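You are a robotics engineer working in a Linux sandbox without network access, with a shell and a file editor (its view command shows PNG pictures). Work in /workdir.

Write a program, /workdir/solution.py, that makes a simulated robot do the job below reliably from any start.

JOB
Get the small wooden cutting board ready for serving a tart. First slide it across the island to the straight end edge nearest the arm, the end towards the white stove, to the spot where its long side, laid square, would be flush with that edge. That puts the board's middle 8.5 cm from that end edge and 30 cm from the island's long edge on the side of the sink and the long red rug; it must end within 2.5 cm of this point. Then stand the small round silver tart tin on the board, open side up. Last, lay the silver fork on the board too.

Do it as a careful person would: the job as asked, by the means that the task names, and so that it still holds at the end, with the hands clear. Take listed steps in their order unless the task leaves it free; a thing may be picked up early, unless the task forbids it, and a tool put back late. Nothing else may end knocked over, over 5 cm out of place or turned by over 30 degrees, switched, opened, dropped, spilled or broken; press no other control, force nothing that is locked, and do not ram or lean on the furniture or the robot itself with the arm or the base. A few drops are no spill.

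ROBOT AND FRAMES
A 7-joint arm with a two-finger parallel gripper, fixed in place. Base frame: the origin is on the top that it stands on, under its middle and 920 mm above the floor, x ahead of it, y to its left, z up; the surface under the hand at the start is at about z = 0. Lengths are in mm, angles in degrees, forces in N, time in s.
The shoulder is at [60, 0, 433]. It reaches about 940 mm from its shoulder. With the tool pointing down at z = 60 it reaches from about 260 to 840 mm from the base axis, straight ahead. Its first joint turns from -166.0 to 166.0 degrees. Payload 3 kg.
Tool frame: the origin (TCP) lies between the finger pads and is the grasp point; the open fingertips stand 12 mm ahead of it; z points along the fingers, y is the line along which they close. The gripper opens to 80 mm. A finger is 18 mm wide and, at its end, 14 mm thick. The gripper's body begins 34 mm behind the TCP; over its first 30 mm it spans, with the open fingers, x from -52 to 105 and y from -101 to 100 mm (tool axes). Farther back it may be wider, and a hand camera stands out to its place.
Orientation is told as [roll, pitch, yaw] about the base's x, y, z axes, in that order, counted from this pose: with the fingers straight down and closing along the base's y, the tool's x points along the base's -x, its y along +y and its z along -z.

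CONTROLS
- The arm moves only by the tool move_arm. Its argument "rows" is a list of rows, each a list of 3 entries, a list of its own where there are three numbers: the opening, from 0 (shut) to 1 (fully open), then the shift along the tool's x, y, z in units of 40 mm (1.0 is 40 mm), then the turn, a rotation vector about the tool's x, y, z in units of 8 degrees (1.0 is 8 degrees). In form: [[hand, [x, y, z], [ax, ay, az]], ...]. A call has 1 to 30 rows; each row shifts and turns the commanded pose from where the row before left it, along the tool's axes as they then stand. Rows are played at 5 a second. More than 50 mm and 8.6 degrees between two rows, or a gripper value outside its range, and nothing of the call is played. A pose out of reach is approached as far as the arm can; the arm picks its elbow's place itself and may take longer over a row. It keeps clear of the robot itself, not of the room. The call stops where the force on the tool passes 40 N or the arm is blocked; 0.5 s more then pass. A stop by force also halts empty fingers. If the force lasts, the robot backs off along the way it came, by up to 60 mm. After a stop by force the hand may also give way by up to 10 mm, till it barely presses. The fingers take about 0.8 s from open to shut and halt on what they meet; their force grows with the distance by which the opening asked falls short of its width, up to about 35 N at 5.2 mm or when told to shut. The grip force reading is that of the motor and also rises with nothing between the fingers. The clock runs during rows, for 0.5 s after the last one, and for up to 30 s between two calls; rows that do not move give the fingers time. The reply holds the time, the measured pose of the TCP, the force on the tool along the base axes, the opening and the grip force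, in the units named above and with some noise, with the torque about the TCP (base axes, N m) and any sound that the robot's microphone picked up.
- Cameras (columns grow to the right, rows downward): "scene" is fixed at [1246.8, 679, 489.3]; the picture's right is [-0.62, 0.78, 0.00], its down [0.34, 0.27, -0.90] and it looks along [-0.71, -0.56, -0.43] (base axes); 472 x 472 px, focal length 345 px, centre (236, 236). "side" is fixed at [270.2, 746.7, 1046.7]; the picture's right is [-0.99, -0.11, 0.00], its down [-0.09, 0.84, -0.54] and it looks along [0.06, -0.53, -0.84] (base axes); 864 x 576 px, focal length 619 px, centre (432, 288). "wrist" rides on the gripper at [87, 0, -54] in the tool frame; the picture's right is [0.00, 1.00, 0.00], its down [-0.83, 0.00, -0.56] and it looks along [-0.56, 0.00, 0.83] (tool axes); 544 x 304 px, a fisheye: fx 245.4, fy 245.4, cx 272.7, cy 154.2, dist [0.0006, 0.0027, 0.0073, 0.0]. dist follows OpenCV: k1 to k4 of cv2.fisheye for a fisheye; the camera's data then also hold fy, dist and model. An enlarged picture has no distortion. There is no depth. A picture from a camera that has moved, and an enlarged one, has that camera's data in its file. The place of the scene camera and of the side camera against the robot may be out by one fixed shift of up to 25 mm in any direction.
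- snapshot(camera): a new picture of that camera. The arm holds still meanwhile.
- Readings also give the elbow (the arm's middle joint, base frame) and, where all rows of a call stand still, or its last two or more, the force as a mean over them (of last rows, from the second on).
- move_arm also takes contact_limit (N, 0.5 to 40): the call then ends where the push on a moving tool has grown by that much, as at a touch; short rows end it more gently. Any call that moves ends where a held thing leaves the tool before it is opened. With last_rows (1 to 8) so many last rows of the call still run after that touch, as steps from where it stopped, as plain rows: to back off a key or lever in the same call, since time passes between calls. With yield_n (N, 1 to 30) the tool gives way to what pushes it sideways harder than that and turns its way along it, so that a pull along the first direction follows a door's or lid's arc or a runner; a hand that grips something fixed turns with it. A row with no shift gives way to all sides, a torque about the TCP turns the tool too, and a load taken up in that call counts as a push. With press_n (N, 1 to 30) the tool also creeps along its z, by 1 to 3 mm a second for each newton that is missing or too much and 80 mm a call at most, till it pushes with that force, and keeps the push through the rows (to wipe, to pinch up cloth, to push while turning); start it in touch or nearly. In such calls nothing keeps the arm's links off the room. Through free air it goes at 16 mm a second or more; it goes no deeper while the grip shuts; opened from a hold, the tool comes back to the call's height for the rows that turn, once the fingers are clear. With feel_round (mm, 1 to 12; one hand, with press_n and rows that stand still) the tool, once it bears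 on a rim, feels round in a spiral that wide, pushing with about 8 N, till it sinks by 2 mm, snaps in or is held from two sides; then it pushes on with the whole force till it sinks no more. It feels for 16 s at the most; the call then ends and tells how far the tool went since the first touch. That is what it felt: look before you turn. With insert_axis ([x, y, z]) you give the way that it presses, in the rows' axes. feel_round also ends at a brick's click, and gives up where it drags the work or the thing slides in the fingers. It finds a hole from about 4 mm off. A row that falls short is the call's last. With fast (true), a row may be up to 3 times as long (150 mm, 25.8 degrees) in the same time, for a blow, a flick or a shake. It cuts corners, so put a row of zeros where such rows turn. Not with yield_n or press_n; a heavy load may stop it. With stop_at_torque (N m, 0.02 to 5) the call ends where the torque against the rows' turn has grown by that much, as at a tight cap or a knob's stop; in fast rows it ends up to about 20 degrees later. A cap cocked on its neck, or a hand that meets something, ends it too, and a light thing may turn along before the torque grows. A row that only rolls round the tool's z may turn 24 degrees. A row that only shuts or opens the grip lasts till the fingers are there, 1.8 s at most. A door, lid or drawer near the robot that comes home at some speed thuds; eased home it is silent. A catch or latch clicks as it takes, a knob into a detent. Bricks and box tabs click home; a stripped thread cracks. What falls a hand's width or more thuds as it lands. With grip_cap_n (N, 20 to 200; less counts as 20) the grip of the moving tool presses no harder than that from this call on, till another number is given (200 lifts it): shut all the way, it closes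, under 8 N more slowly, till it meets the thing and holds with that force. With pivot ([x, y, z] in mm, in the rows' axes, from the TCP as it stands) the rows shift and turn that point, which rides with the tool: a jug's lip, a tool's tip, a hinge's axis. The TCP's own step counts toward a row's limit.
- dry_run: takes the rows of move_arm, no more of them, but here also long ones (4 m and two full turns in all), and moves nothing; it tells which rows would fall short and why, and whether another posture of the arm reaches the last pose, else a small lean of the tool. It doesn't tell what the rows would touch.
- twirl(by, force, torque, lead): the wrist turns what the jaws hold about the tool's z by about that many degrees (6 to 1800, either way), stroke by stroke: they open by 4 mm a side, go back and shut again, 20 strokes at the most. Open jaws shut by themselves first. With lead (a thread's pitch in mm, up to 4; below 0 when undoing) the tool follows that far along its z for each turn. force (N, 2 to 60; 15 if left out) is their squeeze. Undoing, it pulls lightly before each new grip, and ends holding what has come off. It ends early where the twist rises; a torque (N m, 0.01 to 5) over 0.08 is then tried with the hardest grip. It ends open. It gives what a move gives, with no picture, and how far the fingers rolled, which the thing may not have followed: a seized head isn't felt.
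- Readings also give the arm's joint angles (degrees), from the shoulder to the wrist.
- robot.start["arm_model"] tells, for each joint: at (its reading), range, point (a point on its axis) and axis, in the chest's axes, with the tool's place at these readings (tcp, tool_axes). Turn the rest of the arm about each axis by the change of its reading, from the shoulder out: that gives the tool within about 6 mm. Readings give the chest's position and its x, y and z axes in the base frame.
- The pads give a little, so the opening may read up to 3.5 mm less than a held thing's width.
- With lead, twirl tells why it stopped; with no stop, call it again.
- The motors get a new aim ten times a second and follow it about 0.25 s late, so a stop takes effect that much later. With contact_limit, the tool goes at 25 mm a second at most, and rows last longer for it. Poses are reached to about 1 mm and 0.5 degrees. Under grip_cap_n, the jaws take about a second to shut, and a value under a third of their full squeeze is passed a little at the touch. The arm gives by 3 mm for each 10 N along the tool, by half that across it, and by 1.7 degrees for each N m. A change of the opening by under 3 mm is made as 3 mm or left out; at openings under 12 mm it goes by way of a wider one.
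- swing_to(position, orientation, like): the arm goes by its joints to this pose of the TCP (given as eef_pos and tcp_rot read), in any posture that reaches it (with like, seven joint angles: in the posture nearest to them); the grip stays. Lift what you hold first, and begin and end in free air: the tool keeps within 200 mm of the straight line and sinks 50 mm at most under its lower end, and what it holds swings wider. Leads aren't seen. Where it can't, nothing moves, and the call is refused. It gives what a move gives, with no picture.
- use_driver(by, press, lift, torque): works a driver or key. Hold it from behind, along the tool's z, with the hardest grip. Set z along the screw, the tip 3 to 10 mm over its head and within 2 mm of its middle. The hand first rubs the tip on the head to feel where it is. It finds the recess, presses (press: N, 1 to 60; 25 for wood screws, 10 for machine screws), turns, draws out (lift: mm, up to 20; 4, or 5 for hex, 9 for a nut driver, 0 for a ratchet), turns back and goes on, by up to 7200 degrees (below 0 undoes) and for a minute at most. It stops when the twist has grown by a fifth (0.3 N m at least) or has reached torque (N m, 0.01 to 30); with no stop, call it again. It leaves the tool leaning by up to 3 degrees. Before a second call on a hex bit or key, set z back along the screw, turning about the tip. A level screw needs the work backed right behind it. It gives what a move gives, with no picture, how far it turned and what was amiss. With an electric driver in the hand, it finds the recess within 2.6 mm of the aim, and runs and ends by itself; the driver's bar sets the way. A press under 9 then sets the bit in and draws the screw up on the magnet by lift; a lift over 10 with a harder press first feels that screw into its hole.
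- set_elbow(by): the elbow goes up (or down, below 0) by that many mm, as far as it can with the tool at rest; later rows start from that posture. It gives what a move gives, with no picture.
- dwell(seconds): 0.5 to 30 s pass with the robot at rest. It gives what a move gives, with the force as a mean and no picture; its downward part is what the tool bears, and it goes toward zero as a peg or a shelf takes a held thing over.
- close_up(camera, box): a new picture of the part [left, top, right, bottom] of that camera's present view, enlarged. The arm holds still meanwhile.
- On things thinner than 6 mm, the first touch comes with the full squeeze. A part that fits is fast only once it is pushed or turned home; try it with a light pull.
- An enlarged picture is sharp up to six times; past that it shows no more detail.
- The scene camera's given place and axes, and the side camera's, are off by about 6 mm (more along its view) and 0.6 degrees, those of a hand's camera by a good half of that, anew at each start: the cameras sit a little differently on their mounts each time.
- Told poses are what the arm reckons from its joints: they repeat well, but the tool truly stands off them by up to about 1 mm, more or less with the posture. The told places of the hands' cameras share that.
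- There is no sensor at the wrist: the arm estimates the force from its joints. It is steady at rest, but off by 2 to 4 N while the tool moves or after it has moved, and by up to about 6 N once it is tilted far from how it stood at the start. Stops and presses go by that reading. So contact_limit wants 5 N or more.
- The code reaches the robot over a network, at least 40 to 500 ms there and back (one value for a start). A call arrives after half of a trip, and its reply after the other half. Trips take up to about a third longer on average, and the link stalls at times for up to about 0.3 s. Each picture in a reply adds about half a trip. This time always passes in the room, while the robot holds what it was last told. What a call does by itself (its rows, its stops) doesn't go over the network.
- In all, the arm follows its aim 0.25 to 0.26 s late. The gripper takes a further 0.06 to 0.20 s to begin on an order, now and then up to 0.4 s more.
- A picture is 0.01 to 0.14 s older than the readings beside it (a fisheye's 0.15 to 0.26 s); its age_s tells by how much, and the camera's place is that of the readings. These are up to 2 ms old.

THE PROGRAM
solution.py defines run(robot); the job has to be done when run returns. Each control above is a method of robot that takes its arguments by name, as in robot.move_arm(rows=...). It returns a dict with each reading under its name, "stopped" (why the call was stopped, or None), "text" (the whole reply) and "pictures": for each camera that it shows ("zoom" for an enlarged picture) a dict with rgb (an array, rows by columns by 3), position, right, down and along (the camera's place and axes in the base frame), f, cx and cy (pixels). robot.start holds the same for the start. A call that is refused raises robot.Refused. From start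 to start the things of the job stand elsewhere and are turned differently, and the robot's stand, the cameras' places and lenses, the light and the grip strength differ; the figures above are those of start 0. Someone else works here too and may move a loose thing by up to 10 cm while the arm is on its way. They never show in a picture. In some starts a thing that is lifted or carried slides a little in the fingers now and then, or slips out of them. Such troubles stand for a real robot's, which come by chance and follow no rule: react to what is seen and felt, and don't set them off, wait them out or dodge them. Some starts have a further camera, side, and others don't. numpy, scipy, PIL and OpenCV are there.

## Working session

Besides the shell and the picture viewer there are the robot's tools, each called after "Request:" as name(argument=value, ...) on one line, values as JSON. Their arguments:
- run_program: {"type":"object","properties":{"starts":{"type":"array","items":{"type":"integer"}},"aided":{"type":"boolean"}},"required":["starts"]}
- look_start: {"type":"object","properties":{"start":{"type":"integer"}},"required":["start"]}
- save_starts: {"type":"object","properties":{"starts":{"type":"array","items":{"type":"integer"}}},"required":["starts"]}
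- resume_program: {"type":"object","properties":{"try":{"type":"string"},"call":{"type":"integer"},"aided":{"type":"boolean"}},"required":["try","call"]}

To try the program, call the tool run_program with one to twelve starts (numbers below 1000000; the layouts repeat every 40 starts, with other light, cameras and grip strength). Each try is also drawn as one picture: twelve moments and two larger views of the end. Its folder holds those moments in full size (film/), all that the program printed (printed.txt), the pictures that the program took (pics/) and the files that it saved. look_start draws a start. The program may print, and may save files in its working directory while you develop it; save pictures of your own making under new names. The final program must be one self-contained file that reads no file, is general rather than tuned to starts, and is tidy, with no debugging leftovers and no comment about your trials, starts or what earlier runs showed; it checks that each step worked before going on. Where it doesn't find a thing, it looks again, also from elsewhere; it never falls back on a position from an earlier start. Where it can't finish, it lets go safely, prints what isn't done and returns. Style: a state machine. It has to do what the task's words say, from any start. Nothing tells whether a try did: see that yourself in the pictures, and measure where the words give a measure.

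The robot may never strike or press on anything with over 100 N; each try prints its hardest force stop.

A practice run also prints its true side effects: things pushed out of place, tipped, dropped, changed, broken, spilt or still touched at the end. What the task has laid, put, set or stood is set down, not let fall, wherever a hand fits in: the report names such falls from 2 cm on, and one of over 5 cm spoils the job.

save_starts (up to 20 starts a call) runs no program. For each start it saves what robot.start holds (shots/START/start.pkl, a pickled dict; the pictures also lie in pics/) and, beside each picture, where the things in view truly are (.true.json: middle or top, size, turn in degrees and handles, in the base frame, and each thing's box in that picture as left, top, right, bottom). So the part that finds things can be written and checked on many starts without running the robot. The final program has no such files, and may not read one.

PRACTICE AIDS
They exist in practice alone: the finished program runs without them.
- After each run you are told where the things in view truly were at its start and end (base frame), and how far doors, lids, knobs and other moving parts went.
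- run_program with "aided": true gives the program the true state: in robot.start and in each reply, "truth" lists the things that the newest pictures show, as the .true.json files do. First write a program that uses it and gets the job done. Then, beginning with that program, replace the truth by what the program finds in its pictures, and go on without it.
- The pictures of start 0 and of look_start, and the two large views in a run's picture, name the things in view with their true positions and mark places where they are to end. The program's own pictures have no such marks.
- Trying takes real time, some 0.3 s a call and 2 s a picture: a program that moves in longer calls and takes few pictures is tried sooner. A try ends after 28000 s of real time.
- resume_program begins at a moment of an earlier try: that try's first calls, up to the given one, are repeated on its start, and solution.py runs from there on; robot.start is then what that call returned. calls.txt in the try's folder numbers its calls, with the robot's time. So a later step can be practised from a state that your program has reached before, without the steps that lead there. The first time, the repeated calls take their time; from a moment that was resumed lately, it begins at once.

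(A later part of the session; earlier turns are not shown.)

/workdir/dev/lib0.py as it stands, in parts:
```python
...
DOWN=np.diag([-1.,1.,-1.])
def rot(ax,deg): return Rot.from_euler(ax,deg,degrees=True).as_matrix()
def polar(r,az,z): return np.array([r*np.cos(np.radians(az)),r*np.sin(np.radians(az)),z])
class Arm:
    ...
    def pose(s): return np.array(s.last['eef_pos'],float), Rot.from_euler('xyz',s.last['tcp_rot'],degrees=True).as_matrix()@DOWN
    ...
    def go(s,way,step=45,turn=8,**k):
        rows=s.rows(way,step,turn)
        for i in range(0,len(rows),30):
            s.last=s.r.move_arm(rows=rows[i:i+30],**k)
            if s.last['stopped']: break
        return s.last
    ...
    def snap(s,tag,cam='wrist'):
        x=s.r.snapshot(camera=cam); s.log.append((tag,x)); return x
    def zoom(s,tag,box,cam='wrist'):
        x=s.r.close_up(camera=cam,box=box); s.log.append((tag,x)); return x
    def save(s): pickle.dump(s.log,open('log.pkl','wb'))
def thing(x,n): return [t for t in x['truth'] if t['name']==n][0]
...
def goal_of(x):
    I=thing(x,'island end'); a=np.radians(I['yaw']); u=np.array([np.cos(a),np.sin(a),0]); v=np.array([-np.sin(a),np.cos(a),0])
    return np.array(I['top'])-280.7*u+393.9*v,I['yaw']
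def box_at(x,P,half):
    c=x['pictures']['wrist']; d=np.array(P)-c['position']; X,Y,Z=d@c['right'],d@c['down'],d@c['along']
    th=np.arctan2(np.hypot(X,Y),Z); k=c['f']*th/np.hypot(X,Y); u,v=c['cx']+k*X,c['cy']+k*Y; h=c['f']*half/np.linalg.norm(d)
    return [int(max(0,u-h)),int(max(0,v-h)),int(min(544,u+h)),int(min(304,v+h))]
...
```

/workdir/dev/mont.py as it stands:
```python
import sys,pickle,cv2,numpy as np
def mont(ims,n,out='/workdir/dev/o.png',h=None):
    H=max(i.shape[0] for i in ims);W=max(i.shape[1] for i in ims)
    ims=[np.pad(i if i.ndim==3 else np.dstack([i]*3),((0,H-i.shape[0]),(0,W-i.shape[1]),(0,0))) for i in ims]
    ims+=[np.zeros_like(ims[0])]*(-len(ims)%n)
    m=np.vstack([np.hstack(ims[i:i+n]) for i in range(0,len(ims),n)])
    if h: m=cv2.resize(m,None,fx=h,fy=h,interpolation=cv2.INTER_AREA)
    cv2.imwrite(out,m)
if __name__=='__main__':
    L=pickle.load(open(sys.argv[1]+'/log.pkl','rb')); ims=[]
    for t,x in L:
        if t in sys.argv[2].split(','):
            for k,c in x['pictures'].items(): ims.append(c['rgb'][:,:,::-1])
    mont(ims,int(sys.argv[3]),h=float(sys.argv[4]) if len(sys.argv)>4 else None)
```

View /workdir/dev/o.png

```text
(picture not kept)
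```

```bash
cd /workdir; cat dev/lib0.py > solution.py; cat >> solution.py <<'E'
SH=np.array([60.,0,0])
def view(cam,az,tilt):
    R=rot('z',az)@rot('y',34-tilt)@DOWN
    return np.array(cam)-R@[87,0,-54],R
def look(target,az,tilt,dist):
    cam=np.array(target)-dist*np.array([np.sin(np.radians(tilt))*np.cos(np.radians(az)),np.sin(np.radians(tilt))*np.sin(np.radians(az)),-np.cos(np.radians(tilt))])
    return view(cam,az,tilt+8)
def azof(p): return np.degrees(np.arctan2(p[1],p[0]-60))
def run(robot):
    a=Arm(robot); S=robot.start; a.log.append(('start',{k:v for k,v in S.items() if k!='pictures'}))
    goal,yaw=goal_of(S)
    p,R=a.pose(); a.go([([p[0],p[1],400],R)])
    still=lambda: robot.dwell(seconds=0.5)
    for az in (-50,-10,30,70):
        a0=azof(a.pose()[0]); n=int(abs(az-a0)//20)+1
        a.go([view(SH+polar(340,t,480),t,18) for t in np.linspace(a0,az,n+1)[1:]]); x=a.snap('ring1')
    b=np.array(thing(S,'bread board')['centre'])
    v=polar(1,yaw+90,0); u=polar(1,yaw,0)
    for tgt,az in ((b,azof(b)),(goal-u*130,azof(goal-u*130)),(goal+u*50,azof(goal+u*50))):
        a.go([look(tgt,az,12,400)]); x=a.snap('board')
    for az in yaw+np.array([70,50,30,10]):
        a.go([view(SH+polar(590,az,420),az,24)]); x=a.snap('ring2'); a.zoom('ring2z',[120,0,424,304])
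    for n in ('silver soup spoon','silver fork','tart tin'):
        ts=[t for _,y in a.log for t in y['truth'] if t['name']==n]
        if not ts: continue
        c=np.array(ts[-1]['centre'])
        for da,tilt in ((0,25),(30,25)):
            if da and n=='silver soup spoon': continue
            a.go([look(c,azof(c)+da,tilt,260)]); x=a.snap(n); a.zoom(n+'z',box_at(x,c,115))
    a.save()
E
```

```text
(no output)
```

Request:
run_program(starts=[0,1,3,4,5,7,8,9,11,12,14,15], aided=true)

```text
start 0: the program ran to its end; ended at 44 s after 42 calls; force stops 0; side effects: none; picture: runs/007_start0/film.png
truly, at the start (base frame, mm): bread board middle [85.0, 374.0, 11.0], turned -45.0 degrees; island end top [389.0, 92.0, 0.0], turned -45.0 degrees; tart tin middle [897.0, 5.0, 12.0], turned 81.0 degrees; silver fork middle [823.0, -174.0, 5.0], turned -50.0 degrees; walnut middle [591.0, -119.0, 13.0], turned -58.0 degrees; cake plate middle [539.0, -313.0, 17.0], turned -45.0 degrees; cake plate middle [539.0, -312.0, 10.0], turned -45.0 degrees; silver soup spoon middle [707.0, -212.0, 4.0], turned -40.0 degrees; wooden spoon middle [672.0, 64.0, 4.0], turned 40.0 degrees; knob middle [184.0, -240.0, 275.0], turned -45.0 degrees; kitchen roll middle [184.0, -240.0, 125.0], turned -45.0 degrees; soup bowl middle [391.0, -489.0, 31.0], turned -48.0 degrees; walnut middle [789.0, 65.0, 13.0], turned -52.0 degrees; kitchen roll stand middle [184.0, -240.0, 138.0], turned -45.0 degrees; dish cloth middle [469.0, 170.0, 1.0], its own corners [[304.0, 161.0, 1.0], [472.0, 8.0, 1.0], [627.0, 177.0, 1.0], [459.0, 330.0, 1.0]], 100% lying open
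truly, at the end (base frame, mm): bread board middle [85.0, 374.0, 11.0], turned -45.0 degrees; island end top [389.0, 92.0, 0.0], turned -45.0 degrees; tart tin middle [897.0, 5.0, 12.0], turned 81.0 degrees; silver fork middle [823.0, -174.0, 5.0], turned -50.0 degrees; walnut middle [789.0, 65.0, 13.0], turned -52.0 degrees; walnut middle [867.0, 115.0, 13.0], turned -46.0 degrees; wooden spoon middle [672.0, 64.0, 4.0], turned 40.0 degrees; silver soup spoon middle [707.0, -212.0, 4.0], turned -40.0 degrees; walnut middle [591.0, -119.0, 13.0], turned -58.0 degrees

start 1: the program ran to its end; ended at 56 s after 42 calls; force stops 0; side effects: none; picture: runs/007_start1/film.png
truly, at the start (base frame, mm): bread board middle [110.0, 575.0, 11.0], turned -45.0 degrees; island end top [283.0, 127.0, 0.0], turned -45.0 degrees; tart tin middle [774.0, -77.0, 12.0], turned 76.0 degrees; silver fork middle [636.0, -127.0, 5.0], turned -49.0 degrees; dish cloth middle [363.0, 205.0, 1.0], its own corners [[198.0, 196.0, 1.0], [365.0, 43.0, 1.0], [521.0, 212.0, 1.0], [353.0, 365.0, 1.0]], 100% lying open; wooden spoon middle [566.0, 99.0, 4.0], turned 40.0 degrees
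truly, at the end (base frame, mm): bread board middle [110.0, 575.0, 11.0], turned -45.0 degrees; island end top [283.0, 127.0, 0.0], turned -45.0 degrees; tart tin middle [774.0, -77.0, 12.0], turned 76.0 degrees; silver fork middle [636.0, -127.0, 5.0], turned -49.0 degrees; silver soup spoon middle [601.0, -177.0, 4.0], turned -40.0 degrees; walnut middle [683.0, 101.0, 13.0], turned -52.0 degrees; walnut middle [761.0, 150.0, 13.0], turned -46.0 degrees; wooden spoon middle [566.0, 99.0, 4.0], turned 40.0 degrees; walnut middle [485.0, -84.0, 13.0], turned -58.0 degrees; cake plate middle [433.0, -278.0, 17.0], turned -45.0 degrees; cake plate middle [433.0, -277.0, 10.0], turned -45.0 degrees

start 3: the program ran to its end; ended at 51 s after 42 calls; force stops 0; side effects: none; picture: runs/007_start3/film.png
truly, at the start (base frame, mm): bread board middle [151.0, 272.0, 11.0], turned -45.0 degrees; island end top [389.0, 92.0, 0.0], turned -45.0 degrees; tart tin middle [854.0, -42.0, 12.0], turned 17.0 degrees; silver fork middle [769.0, -145.0, 5.0], turned -63.0 degrees; cake plate middle [539.0, -313.0, 17.0], turned -45.0 degrees; cake plate middle [539.0, -312.0, 10.0], turned -45.0 degrees; walnut middle [591.0, -119.0, 13.0], turned -58.0 degrees; knob middle [184.0, -240.0, 275.0], turned -45.0 degrees; kitchen roll middle [184.0, -240.0, 125.0], turned -45.0 degrees; silver soup spoon middle [707.0, -212.0, 4.0], turned -40.0 degrees; soup bowl middle [391.0, -489.0, 31.0], turned -48.0 degrees; kitchen roll stand middle [184.0, -240.0, 138.0], turned -45.0 degrees; wooden spoon middle [672.0, 64.0, 4.0], turned 40.0 degrees; stoneware mug middle [197.0, -482.0, 46.0], turned 45.0 degrees
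truly, at the end (base frame, mm): bread board middle [151.0, 272.0, 11.0], turned -45.0 degrees; island end top [389.0, 92.0, 0.0], turned -45.0 degrees; tart tin middle [854.0, -42.0, 12.0], turned 17.0 degrees; silver fork middle [769.0, -145.0, 5.0], turned -63.0 degrees; walnut middle [789.0, 65.0, 13.0], turned -52.0 degrees; walnut middle [867.0, 115.0, 13.0], turned -46.0 degrees; wooden spoon middle [672.0, 64.0, 4.0], turned 40.0 degrees; silver soup spoon middle [707.0, -212.0, 4.0], turned -40.0 degrees; walnut middle [591.0, -119.0, 13.0], turned -58.0 degrees; cake plate middle [539.0, -313.0, 17.0], turned -45.0 degrees; cake plate middle [539.0, -312.0, 10.0], turned -45.0 degrees

start 4: the program ran to its end; ended at 51 s after 42 calls; force stops 0; side effects: none; picture: runs/007_start4/film.png
truly, at the start (base frame, mm): bread board middle [44.0, 488.0, 11.0], turned -45.0 degrees; island end top [354.0, 127.0, 0.0], turned -45.0 degrees; tart tin middle [783.0, -1.0, 12.0], turned 129.0 degrees; silver fork middle [827.0, -132.0, 5.0], turned 43.0 degrees; dish cloth middle [434.0, 205.0, 1.0], its own corners [[268.0, 196.0, 1.0], [436.0, 43.0, 1.0], [592.0, 212.0, 1.0], [424.0, 365.0, 1.0]], 100% lying open; wooden spoon middle [636.0, 99.0, 4.0], turned 40.0 degrees; walnut middle [556.0, -84.0, 13.0], turned -58.0 degrees; walnut middle [754.0, 101.0, 13.0], turned -52.0 degrees; walnut middle [831.0, 150.0, 13.0], turned -46.0 degrees
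truly, at the end (base frame, mm): bread board middle [44.0, 488.0, 11.0], turned -45.0 degrees; island end top [354.0, 127.0, 0.0], turned -45.0 degrees; tart tin middle [783.0, -1.0, 12.0], turned 129.0 degrees; silver fork middle [827.0, -132.0, 5.0], turned 43.0 degrees; walnut middle [754.0, 101.0, 13.0], turned -52.0 degrees; walnut middle [831.0, 150.0, 13.0], turned -46.0 degrees; wooden spoon middle [636.0, 99.0, 4.0], turned 40.0 degrees; silver soup spoon middle [672.0, -177.0, 4.0], turned -40.0 degrees; walnut middle [556.0, -84.0, 13.0], turned -58.0 degrees; cake plate middle [504.0, -278.0, 17.0], turned -45.0 degrees; cake plate middle [504.0, -277.0, 10.0], turned -45.0 degrees; dish cloth middle [434.0, 205.0, 1.0], its own corners [[268.0, 196.0, 1.0], [436.0, 43.0, 1.0], [592.0, 212.0, 1.0], [424.0, 365.0, 1.0]], 100% lying open

start 5: the program ran to its end; ended at 38 s after 42 calls; force stops 0; side effects: none; picture: runs/007_start5/film.png
truly, at the start (base frame, mm): bread board middle [269.0, 234.0, 11.0], turned -90.0 degrees; island end top [190.0, -110.0, 0.0], turned -90.0 degrees; tart tin middle [590.0, -534.0, 12.0], turned 152.0 degrees; silver fork middle [287.0, -619.0, 5.0], turned -90.0 degrees; wooden spoon middle [370.0, -330.0, 4.0], turned -5.0 degrees; walnut middle [454.0, -412.0, 13.0], turned -97.0 degrees; walnut middle [184.0, -402.0, 13.0], turned -103.0 degrees; walnut middle [544.0, -432.0, 13.0], turned -91.0 degrees; silver soup spoon middle [200.0, -550.0, 4.0], turned -85.0 degrees; dish cloth middle [302.0, -112.0, 1.0], its own corners [[178.0, -1.0, 1.0], [189.0, -228.0, 1.0], [418.0, -218.0, 1.0], [407.0, 8.0, 1.0]], 100% lying open; cake plate middle [10.0, -503.0, 17.0], turned -90.0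 degrees; cake plate middle [10.0, -502.0, 10.0], turned -90.0 degrees
truly, at the end (base frame, mm): bread board middle [269.0, 234.0, 11.0], turned -90.0 degrees; island end top [190.0, -110.0, 0.0], turned -90.0 degrees; tart tin middle [590.0, -534.0, 12.0], turned 152.0 degrees; silver fork middle [287.0, -619.0, 5.0], turned -90.0 degrees; walnut middle [544.0, -432.0, 13.0], turned -91.0 degrees; walnut middle [454.0, -412.0, 13.0], turned -97.0 degrees; wooden spoon middle [370.0, -330.0, 4.0], turned -5.0 degrees; silver soup spoon middle [200.0, -550.0, 4.0], turned -85.0 degrees; walnut middle [184.0, -402.0, 13.0], turned -103.0 degrees

start 7: the program ran to its end; ended at 37 s after 42 calls; force stops 0; side effects: none; picture: runs/007_start7/film.png
truly, at the start (base frame, mm): bread board middle [183.0, 528.0, 11.0], turned -45.0 degrees; island end top [354.0, 57.0, 0.0], turned -45.0 degrees; tart tin middle [906.0, -67.0, 12.0], turned 109.0 degrees; silver fork middle [692.0, -169.0, 5.0], turned -36.0 degrees; dish cloth middle [434.0, 135.0, 1.0], its own corners [[268.0, 125.0, 1.0], [436.0, -27.0, 1.0], [591.0, 142.0, 1.0], [423.0, 294.0, 1.0]], 100% lying open
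truly, at the end (base frame, mm): bread board middle [183.0, 528.0, 11.0], turned -45.0 degrees; island end top [354.0, 57.0, 0.0], turned -45.0 degrees; tart tin middle [906.0, -67.0, 12.0], turned 109.0 degrees; silver fork middle [692.0, -169.0, 5.0], turned -36.0 degrees; walnut middle [754.0, 30.0, 13.0], turned -52.0 degrees; walnut middle [831.0, 80.0, 13.0], turned -46.0 degrees; wooden spoon middle [636.0, 29.0, 4.0], turned 40.0 degrees; silver soup spoon middle [672.0, -247.0, 4.0], turned -40.0 degrees; walnut middle [556.0, -154.0, 13.0], turned -58.0 degrees

start 8: the program ran to its end; ended at 40 s after 42 calls; force stops 0; side effects: none; picture: runs/007_start8/film.png
truly, at the start (base frame, mm): bread board middle [288.0, 639.0, 11.0], turned -45.0 degrees; island end top [283.0, 127.0, 0.0], turned -45.0 degrees; tart tin middle [870.0, -28.0, 12.0], turned 58.0 degrees; silver fork middle [682.0, -57.0, 5.0], turned 168.0 degrees; walnut middle [485.0, -84.0, 13.0], turned -58.0 degrees; cake plate middle [433.0, -277.0, 17.0], turned -45.0 degrees; cake plate middle [433.0, -277.0, 10.0], turned -45.0 degrees; silver soup spoon middle [601.0, -177.0, 4.0], turned -40.0 degrees; wooden spoon middle [566.0, 99.0, 4.0], turned 40.0 degrees; knob middle [78.0, -205.0, 275.0], turned -45.0 degrees; walnut middle [683.0, 101.0, 13.0], turned -52.0 degrees; kitchen roll middle [78.0, -205.0, 125.0], turned -45.0 degrees; soup bowl middle [285.0, -454.0, 31.0], turned -48.0 degrees; dish cloth middle [363.0, 206.0, 1.0], its own corners [[198.0, 196.0, 1.0], [365.0, 44.0, 1.0], [521.0, 212.0, 1.0], [353.0, 365.0, 1.0]], 100% lying open
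truly, at the end (base frame, mm): bread board middle [288.0, 639.0, 11.0], turned -45.0 degrees; island end top [283.0, 127.0, 0.0], turned -45.0 degrees; tart tin middle [870.0, -28.0, 12.0], turned 58.0 degrees; silver fork middle [682.0, -57.0, 5.0], turned 168.0 degrees; walnut middle [761.0, 151.0, 13.0], turned -46.0 degrees; walnut middle [683.0, 101.0, 13.0], turned -52.0 degrees; silver soup spoon middle [601.0, -177.0, 4.0], turned -40.0 degrees; wooden spoon middle [566.0, 99.0, 4.0], turned 40.0 degrees; walnut middle [485.0, -84.0, 13.0], turned -58.0 degrees

start 9: the program ran to its end; ended at 42 s after 42 calls; force stops 0; side effects: none; picture: runs/007_start9/film.png
truly, at the start (base frame, mm): bread board middle [314.0, 547.0, 11.0], turned -45.0 degrees; island end top [389.0, 92.0, 0.0], turned -45.0 degrees; tart tin middle [917.0, 27.0, 12.0], turned 168.0 degrees; silver fork middle [799.0, -202.0, 5.0], turned -38.0 degrees; walnut middle [591.0, -119.0, 13.0], turned -58.0 degrees; cake plate middle [539.0, -313.0, 17.0], turned -45.0 degrees; cake plate middle [539.0, -312.0, 10.0], turned -45.0 degrees; silver soup spoon middle [707.0, -212.0, 4.0], turned -40.0 degrees; wooden spoon middle [672.0, 64.0, 4.0], turned 40.0 degrees; knob middle [184.0, -240.0, 275.0], turned -45.0 degrees; walnut middle [789.0, 65.0, 13.0], turned -52.0 degrees; dish cloth middle [469.0, 170.0, 1.0], its own corners [[304.0, 161.0, 1.0], [472.0, 8.0, 1.0], [627.0, 177.0, 1.0], [459.0, 330.0, 1.0]], 100% lying open; kitchen roll middle [184.0, -240.0, 125.0], turned -45.0 degrees; kitchen roll stand middle [184.0, -240.0, 138.0], turned -45.0 degrees; soup bowl middle [391.0, -489.0, 31.0], turned -48.0 degrees
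truly, at the end (base frame, mm): bread board middle [314.0, 547.0, 11.0], turned -45.0 degrees; island end top [389.0, 92.0, 0.0], turned -45.0 degrees; tart tin middle [917.0, 27.0, 12.0], turned 168.0 degrees; silver fork middle [799.0, -202.0, 5.0], turned -38.0 degrees; walnut middle [789.0, 65.0, 13.0], turned -52.0 degrees; walnut middle [867.0, 115.0, 13.0], turned -46.0 degrees; wooden spoon middle [672.0, 64.0, 4.0], turned 40.0 degrees; silver soup spoon middle [707.0, -212.0, 4.0], turned -40.0 degrees; walnut middle [591.0, -119.0, 13.0], turned -58.0 degrees

start 11: the program ran to its end; ended at 41 s after 42 calls; force stops 0; side effects: none; picture: runs/007_start11/film.png
truly, at the start (base frame, mm): bread board middle [273.0, 609.0, 11.0], turned -45.0 degrees; island end top [389.0, 92.0, 0.0], turned -45.0 degrees; tart tin middle [842.0, -118.0, 12.0], turned 151.0 degrees; silver fork middle [747.0, -147.0, 5.0], turned 136.0 degrees; cake plate middle [539.0, -313.0, 17.0], turned -45.0 degrees; walnut middle [591.0, -119.0, 13.0], turned -58.0 degrees; cake plate middle [539.0, -312.0, 10.0], turned -45.0 degrees; knob middle [184.0, -240.0, 275.0], turned -45.0 degrees; kitchen roll middle [184.0, -240.0, 125.0], turned -45.0 degrees; silver soup spoon middle [707.0, -212.0, 4.0], turned -40.0 degrees; kitchen roll stand middle [184.0, -240.0, 138.0], turned -45.0 degrees; soup bowl middle [391.0, -489.0, 31.0], turned -48.0 degrees; wooden spoon middle [672.0, 64.0, 4.0], turned 40.0 degrees; dish cloth middle [469.0, 170.0, 1.0], its own corners [[304.0, 161.0, 1.0], [472.0, 8.0, 1.0], [627.0, 177.0, 1.0], [459.0, 330.0, 1.0]], 100% lying open; stoneware mug middle [197.0, -482.0, 46.0], turned 45.0 degrees
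truly, at the end (base frame, mm): bread board middle [273.0, 609.0, 11.0], turned -45.0 degrees; island end top [389.0, 92.0, 0.0], turned -45.0 degrees; tart tin middle [842.0, -118.0, 12.0], turned 151.0 degrees; silver fork middle [747.0, -147.0, 5.0], turned 136.0 degrees; silver soup spoon middle [707.0, -212.0, 4.0], turned -40.0 degrees; walnut middle [789.0, 65.0, 13.0], turned -52.0 degrees; walnut middle [591.0, -119.0, 13.0], turned -58.0 degrees; walnut middle [867.0, 115.0, 13.0], turned -46.0 degrees; wooden spoon middle [672.0, 64.0, 4.0], turned 40.0 degrees; cake plate middle [539.0, -313.0, 17.0], turned -45.0 degrees; cake plate middle [539.0, -312.0, 10.0], turned -45.0 degrees

start 12: the program ran to its end; ended at 43 s after 42 calls; force stops 0; side effects: none; picture: runs/007_start12/film.png
truly, at the start (base frame, mm): bread board middle [291.0, 576.0, 11.0], turned -45.0 degrees; island end top [354.0, 127.0, 0.0], turned -45.0 degrees; tart tin middle [873.0, 63.0, 12.0], turned -45.0 degrees; silver fork middle [871.0, -79.0, 5.0], turned -30.0 degrees; dish cloth middle [434.0, 205.0, 1.0], its own corners [[268.0, 196.0, 1.0], [436.0, 43.0, 1.0], [592.0, 212.0, 1.0], [424.0, 365.0, 1.0]], 100% lying open
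truly, at the end (base frame, mm): bread board middle [291.0, 576.0, 11.0], turned -45.0 degrees; island end top [354.0, 127.0, 0.0], turned -45.0 degrees; tart tin middle [873.0, 63.0, 12.0], turned -45.0 degrees; silver fork middle [871.0, -79.0, 5.0], turned -30.0 degrees; walnut middle [831.0, 150.0, 13.0], turned -46.0 degrees; walnut middle [754.0, 101.0, 13.0], turned -52.0 degrees; wooden spoon middle [636.0, 99.0, 4.0], turned 40.0 degrees; silver soup spoon middle [672.0, -177.0, 4.0], turned -40.0 degrees; walnut middle [556.0, -84.0, 13.0], turned -58.0 degrees

start 14: the program ran to its end; ended at 40 s after 42 calls; force stops 0; side effects: none; picture: runs/007_start14/film.png
truly, at the start (base frame, mm): bread board middle [397.0, 318.0, 11.0], turned -90.0 degrees; island end top [190.0, -110.0, 0.0], turned -90.0 degrees; tart tin middle [608.0, -631.0, 12.0], turned 20.0 degrees; silver fork middle [389.0, -593.0, 5.0], turned -101.0 degrees; wooden spoon middle [370.0, -330.0, 4.0], turned -5.0 degrees; walnut middle [454.0, -412.0, 13.0], turned -97.0 degrees; walnut middle [184.0, -402.0, 13.0], turned -103.0 degrees; walnut middle [544.0, -432.0, 13.0], turned -91.0 degrees; dish cloth middle [302.0, -112.0, 1.0], its own corners [[178.0, -1.0, 1.0], [189.0, -228.0, 1.0], [418.0, -218.0, 1.0], [407.0, 8.0, 1.0]], 100% lying open; silver soup spoon middle [200.0, -550.0, 4.0], turned -85.0 degrees; cake plate middle [10.0, -503.0, 17.0], turned -90.0 degrees; cake plate middle [10.0, -502.0, 10.0], turned -90.0 degrees
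truly, at the end (base frame, mm): bread board middle [397.0, 318.0, 11.0], turned -90.0 degrees; island end top [190.0, -110.0, 0.0], turned -90.0 degrees; tart tin middle [608.0, -631.0, 12.0], turned 20.0 degrees; silver fork middle [389.0, -593.0, 5.0], turned -101.0 degrees; walnut middle [544.0, -432.0, 13.0], turned -91.0 degrees; walnut middle [454.0, -412.0, 13.0], turned -97.0 degrees; wooden spoon middle [370.0, -330.0, 4.0], turned -5.0 degrees; silver soup spoon middle [200.0, -550.0, 4.0], turned -85.0 degrees

start 15: the program ran to its end; ended at 38 s after 42 calls; force stops 0; side effects: none; picture: runs/007_start15/film.png
truly, at the start (base frame, mm): bread board middle [178.0, 501.0, 11.0], turned -45.0 degrees; island end top [283.0, 127.0, 0.0], turned -45.0 degrees; tart tin middle [836.0, 21.0, 12.0], turned -20.0 degrees; silver fork middle [636.0, -127.0, 5.0], turned -49.0 degrees; dish cloth middle [363.0, 206.0, 1.0], its own corners [[198.0, 196.0, 1.0], [365.0, 44.0, 1.0], [521.0, 212.0, 1.0], [353.0, 365.0, 1.0]], 100% lying open; wooden spoon middle [566.0, 99.0, 4.0], turned 40.0 degrees
truly, at the end (base frame, mm): bread board middle [178.0, 501.0, 11.0], turned -45.0 degrees; island end top [283.0, 127.0, 0.0], turned -45.0 degrees; tart tin middle [836.0, 21.0, 12.0], turned -20.0 degrees; silver fork middle [636.0, -127.0, 5.0], turned -49.0 degrees; walnut middle [761.0, 151.0, 13.0], turned -46.0 degrees; walnut middle [683.0, 101.0, 13.0], turned -52.0 degrees; wooden spoon middle [566.0, 99.0, 4.0], turned 40.0 degrees; silver soup spoon middle [601.0, -177.0, 4.0], turned -40.0 degrees; walnut middle [485.0, -84.0, 13.0], turned -58.0 degrees
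```

```bash
cd /workdir; cat > dev/data.py <<'E'
import pickle,glob,numpy as np,cv2,sys
sys.path.insert(0,'/workdir/dev')
from mont import mont
def load(d):
    L=pickle.load(open(d+'/log.pkl','rb')); T={}; V={}
    for t,x in L:
        for th in x.get('truth',[]): T.setdefault(th['name'],{})[str(th.get('centre',th.get('top')))]=th
        for c in x.get('pictures',{}).values(): V.setdefault(t,[]).append(c)
    return V,{k:list(v.values()) for k,v in T.items()}
RUNS=sorted(glob.glob('/workdir/runs/007_*'),key=lambda s:int(s.split('start')[1]))
E
python3 - <<'E'
import sys; sys.path.insert(0,'dev')
from data import *
ims=[]
for d in RUNS:
    V,T=load(d)
    ims+=[c['rgb'][:,:,::-1] for c in V['silver forkz']]
mont(ims,6,h=0.55)
E
```

```text
(no output)
```

View /workdir/dev/o.png

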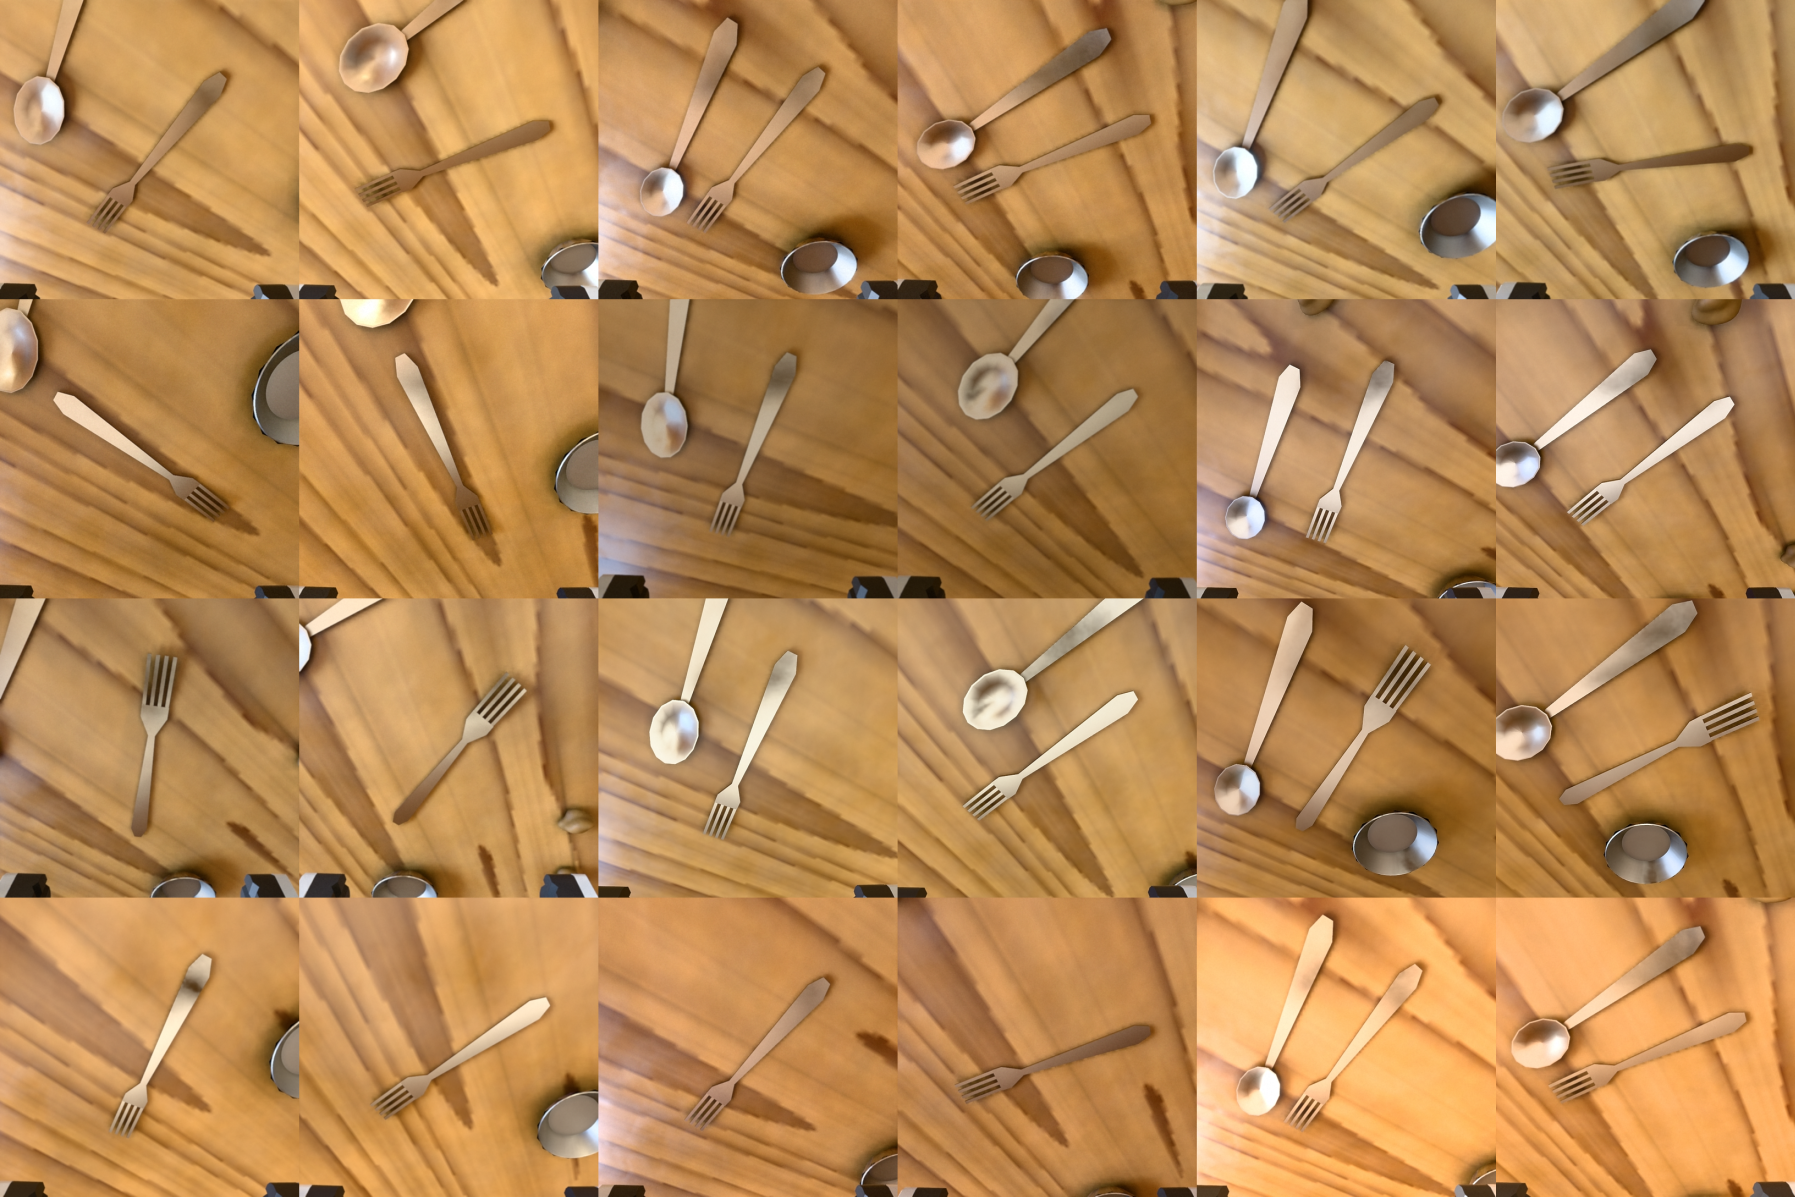

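```bash
cd /workdir; cat > dev/v0.py <<'E'
import numpy as np,cv2
def project(c,P):
    d=P-c['position']; x,y,z=d@c['right'],d@c['down'],d@c['along']
    if 'dist' in c:
        r=np.hypot(x,y)+1e-9; th=np.arctan2(r,z); k=c['dist']
        s=th*(1+k[0]*th**2+k[1]*th**4+k[2]*th**6+k[3]*th**8)/r
    else: s=1/np.maximum(z,1e-3)
    return (c['cx']+c['f']*x*s).astype('f4'),(c['cy']+c['f']*y*s).astype('f4')
def rect(c,o,yaw,hx,hy,res,z):
    a=np.radians(yaw); u=np.array([np.cos(a),np.sin(a),0]); v=np.array([-np.sin(a),np.cos(a),0])
    U,V=np.meshgrid(np.arange(-hx,hx+1e-6,res),np.arange(-hy,hy+1e-6,res))
    P=np.array([o[0],o[1],z])+U[...,None]*u+V[...,None]*v
    x,y=project(c,P); return cv2.remap(c['rgb'][:,:,::-1],x,y,cv2.INTER_LINEAR)
E
python3 - <<'E'
import sys; sys.path.insert(0,'dev')
from data import *; from v0 import *
ims=[];t2=[]
def grid(im,hx,hy,res,st=10):
    for a in range(-hx,hx+1,st):
        for b in range(-hy,hy+1,st): cv2.circle(im,(int((a+hx)/res),int((b+hy)/res)),2 if a==0 and b==0 else 0,(255,0,0),-1)
    return im
for d in RUNS[:10]:
    V,T=load(d); f=T['silver fork'][0]
    ims+=[grid(rect(V['silver forkz'][0],f['centre'],f['yaw'],110,20,.25,3),110,20,.25)]
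for d in RUNS[5:7]:
    V,T=load(d); f=T['silver soup spoon'][0]
    ims+=[grid(rect(V['silver soup spoonz'][0],f['centre'],f['yaw'],110,20,.25,3),110,20,.25)]
mont(ims,2); A=cv2.imread('dev/o.png')
for d in RUNS[:12]:
    V,T=load(d); f=T['tart tin'][0]
    t2+=[grid(rect(V['tart tinz'][0],f['centre'],0,50,50,.345,24),50,50,.345)]
mont(t2,6); B=cv2.imread('dev/o.png'); W=max(A.shape[1],B.shape[1])
cv2.imwrite('dev/o.png',np.vstack([np.pad(i,((0,0),(0,W-i.shape[1]),(0,0))) for i in (A,B)]))
E
```

```text
(no output)
```

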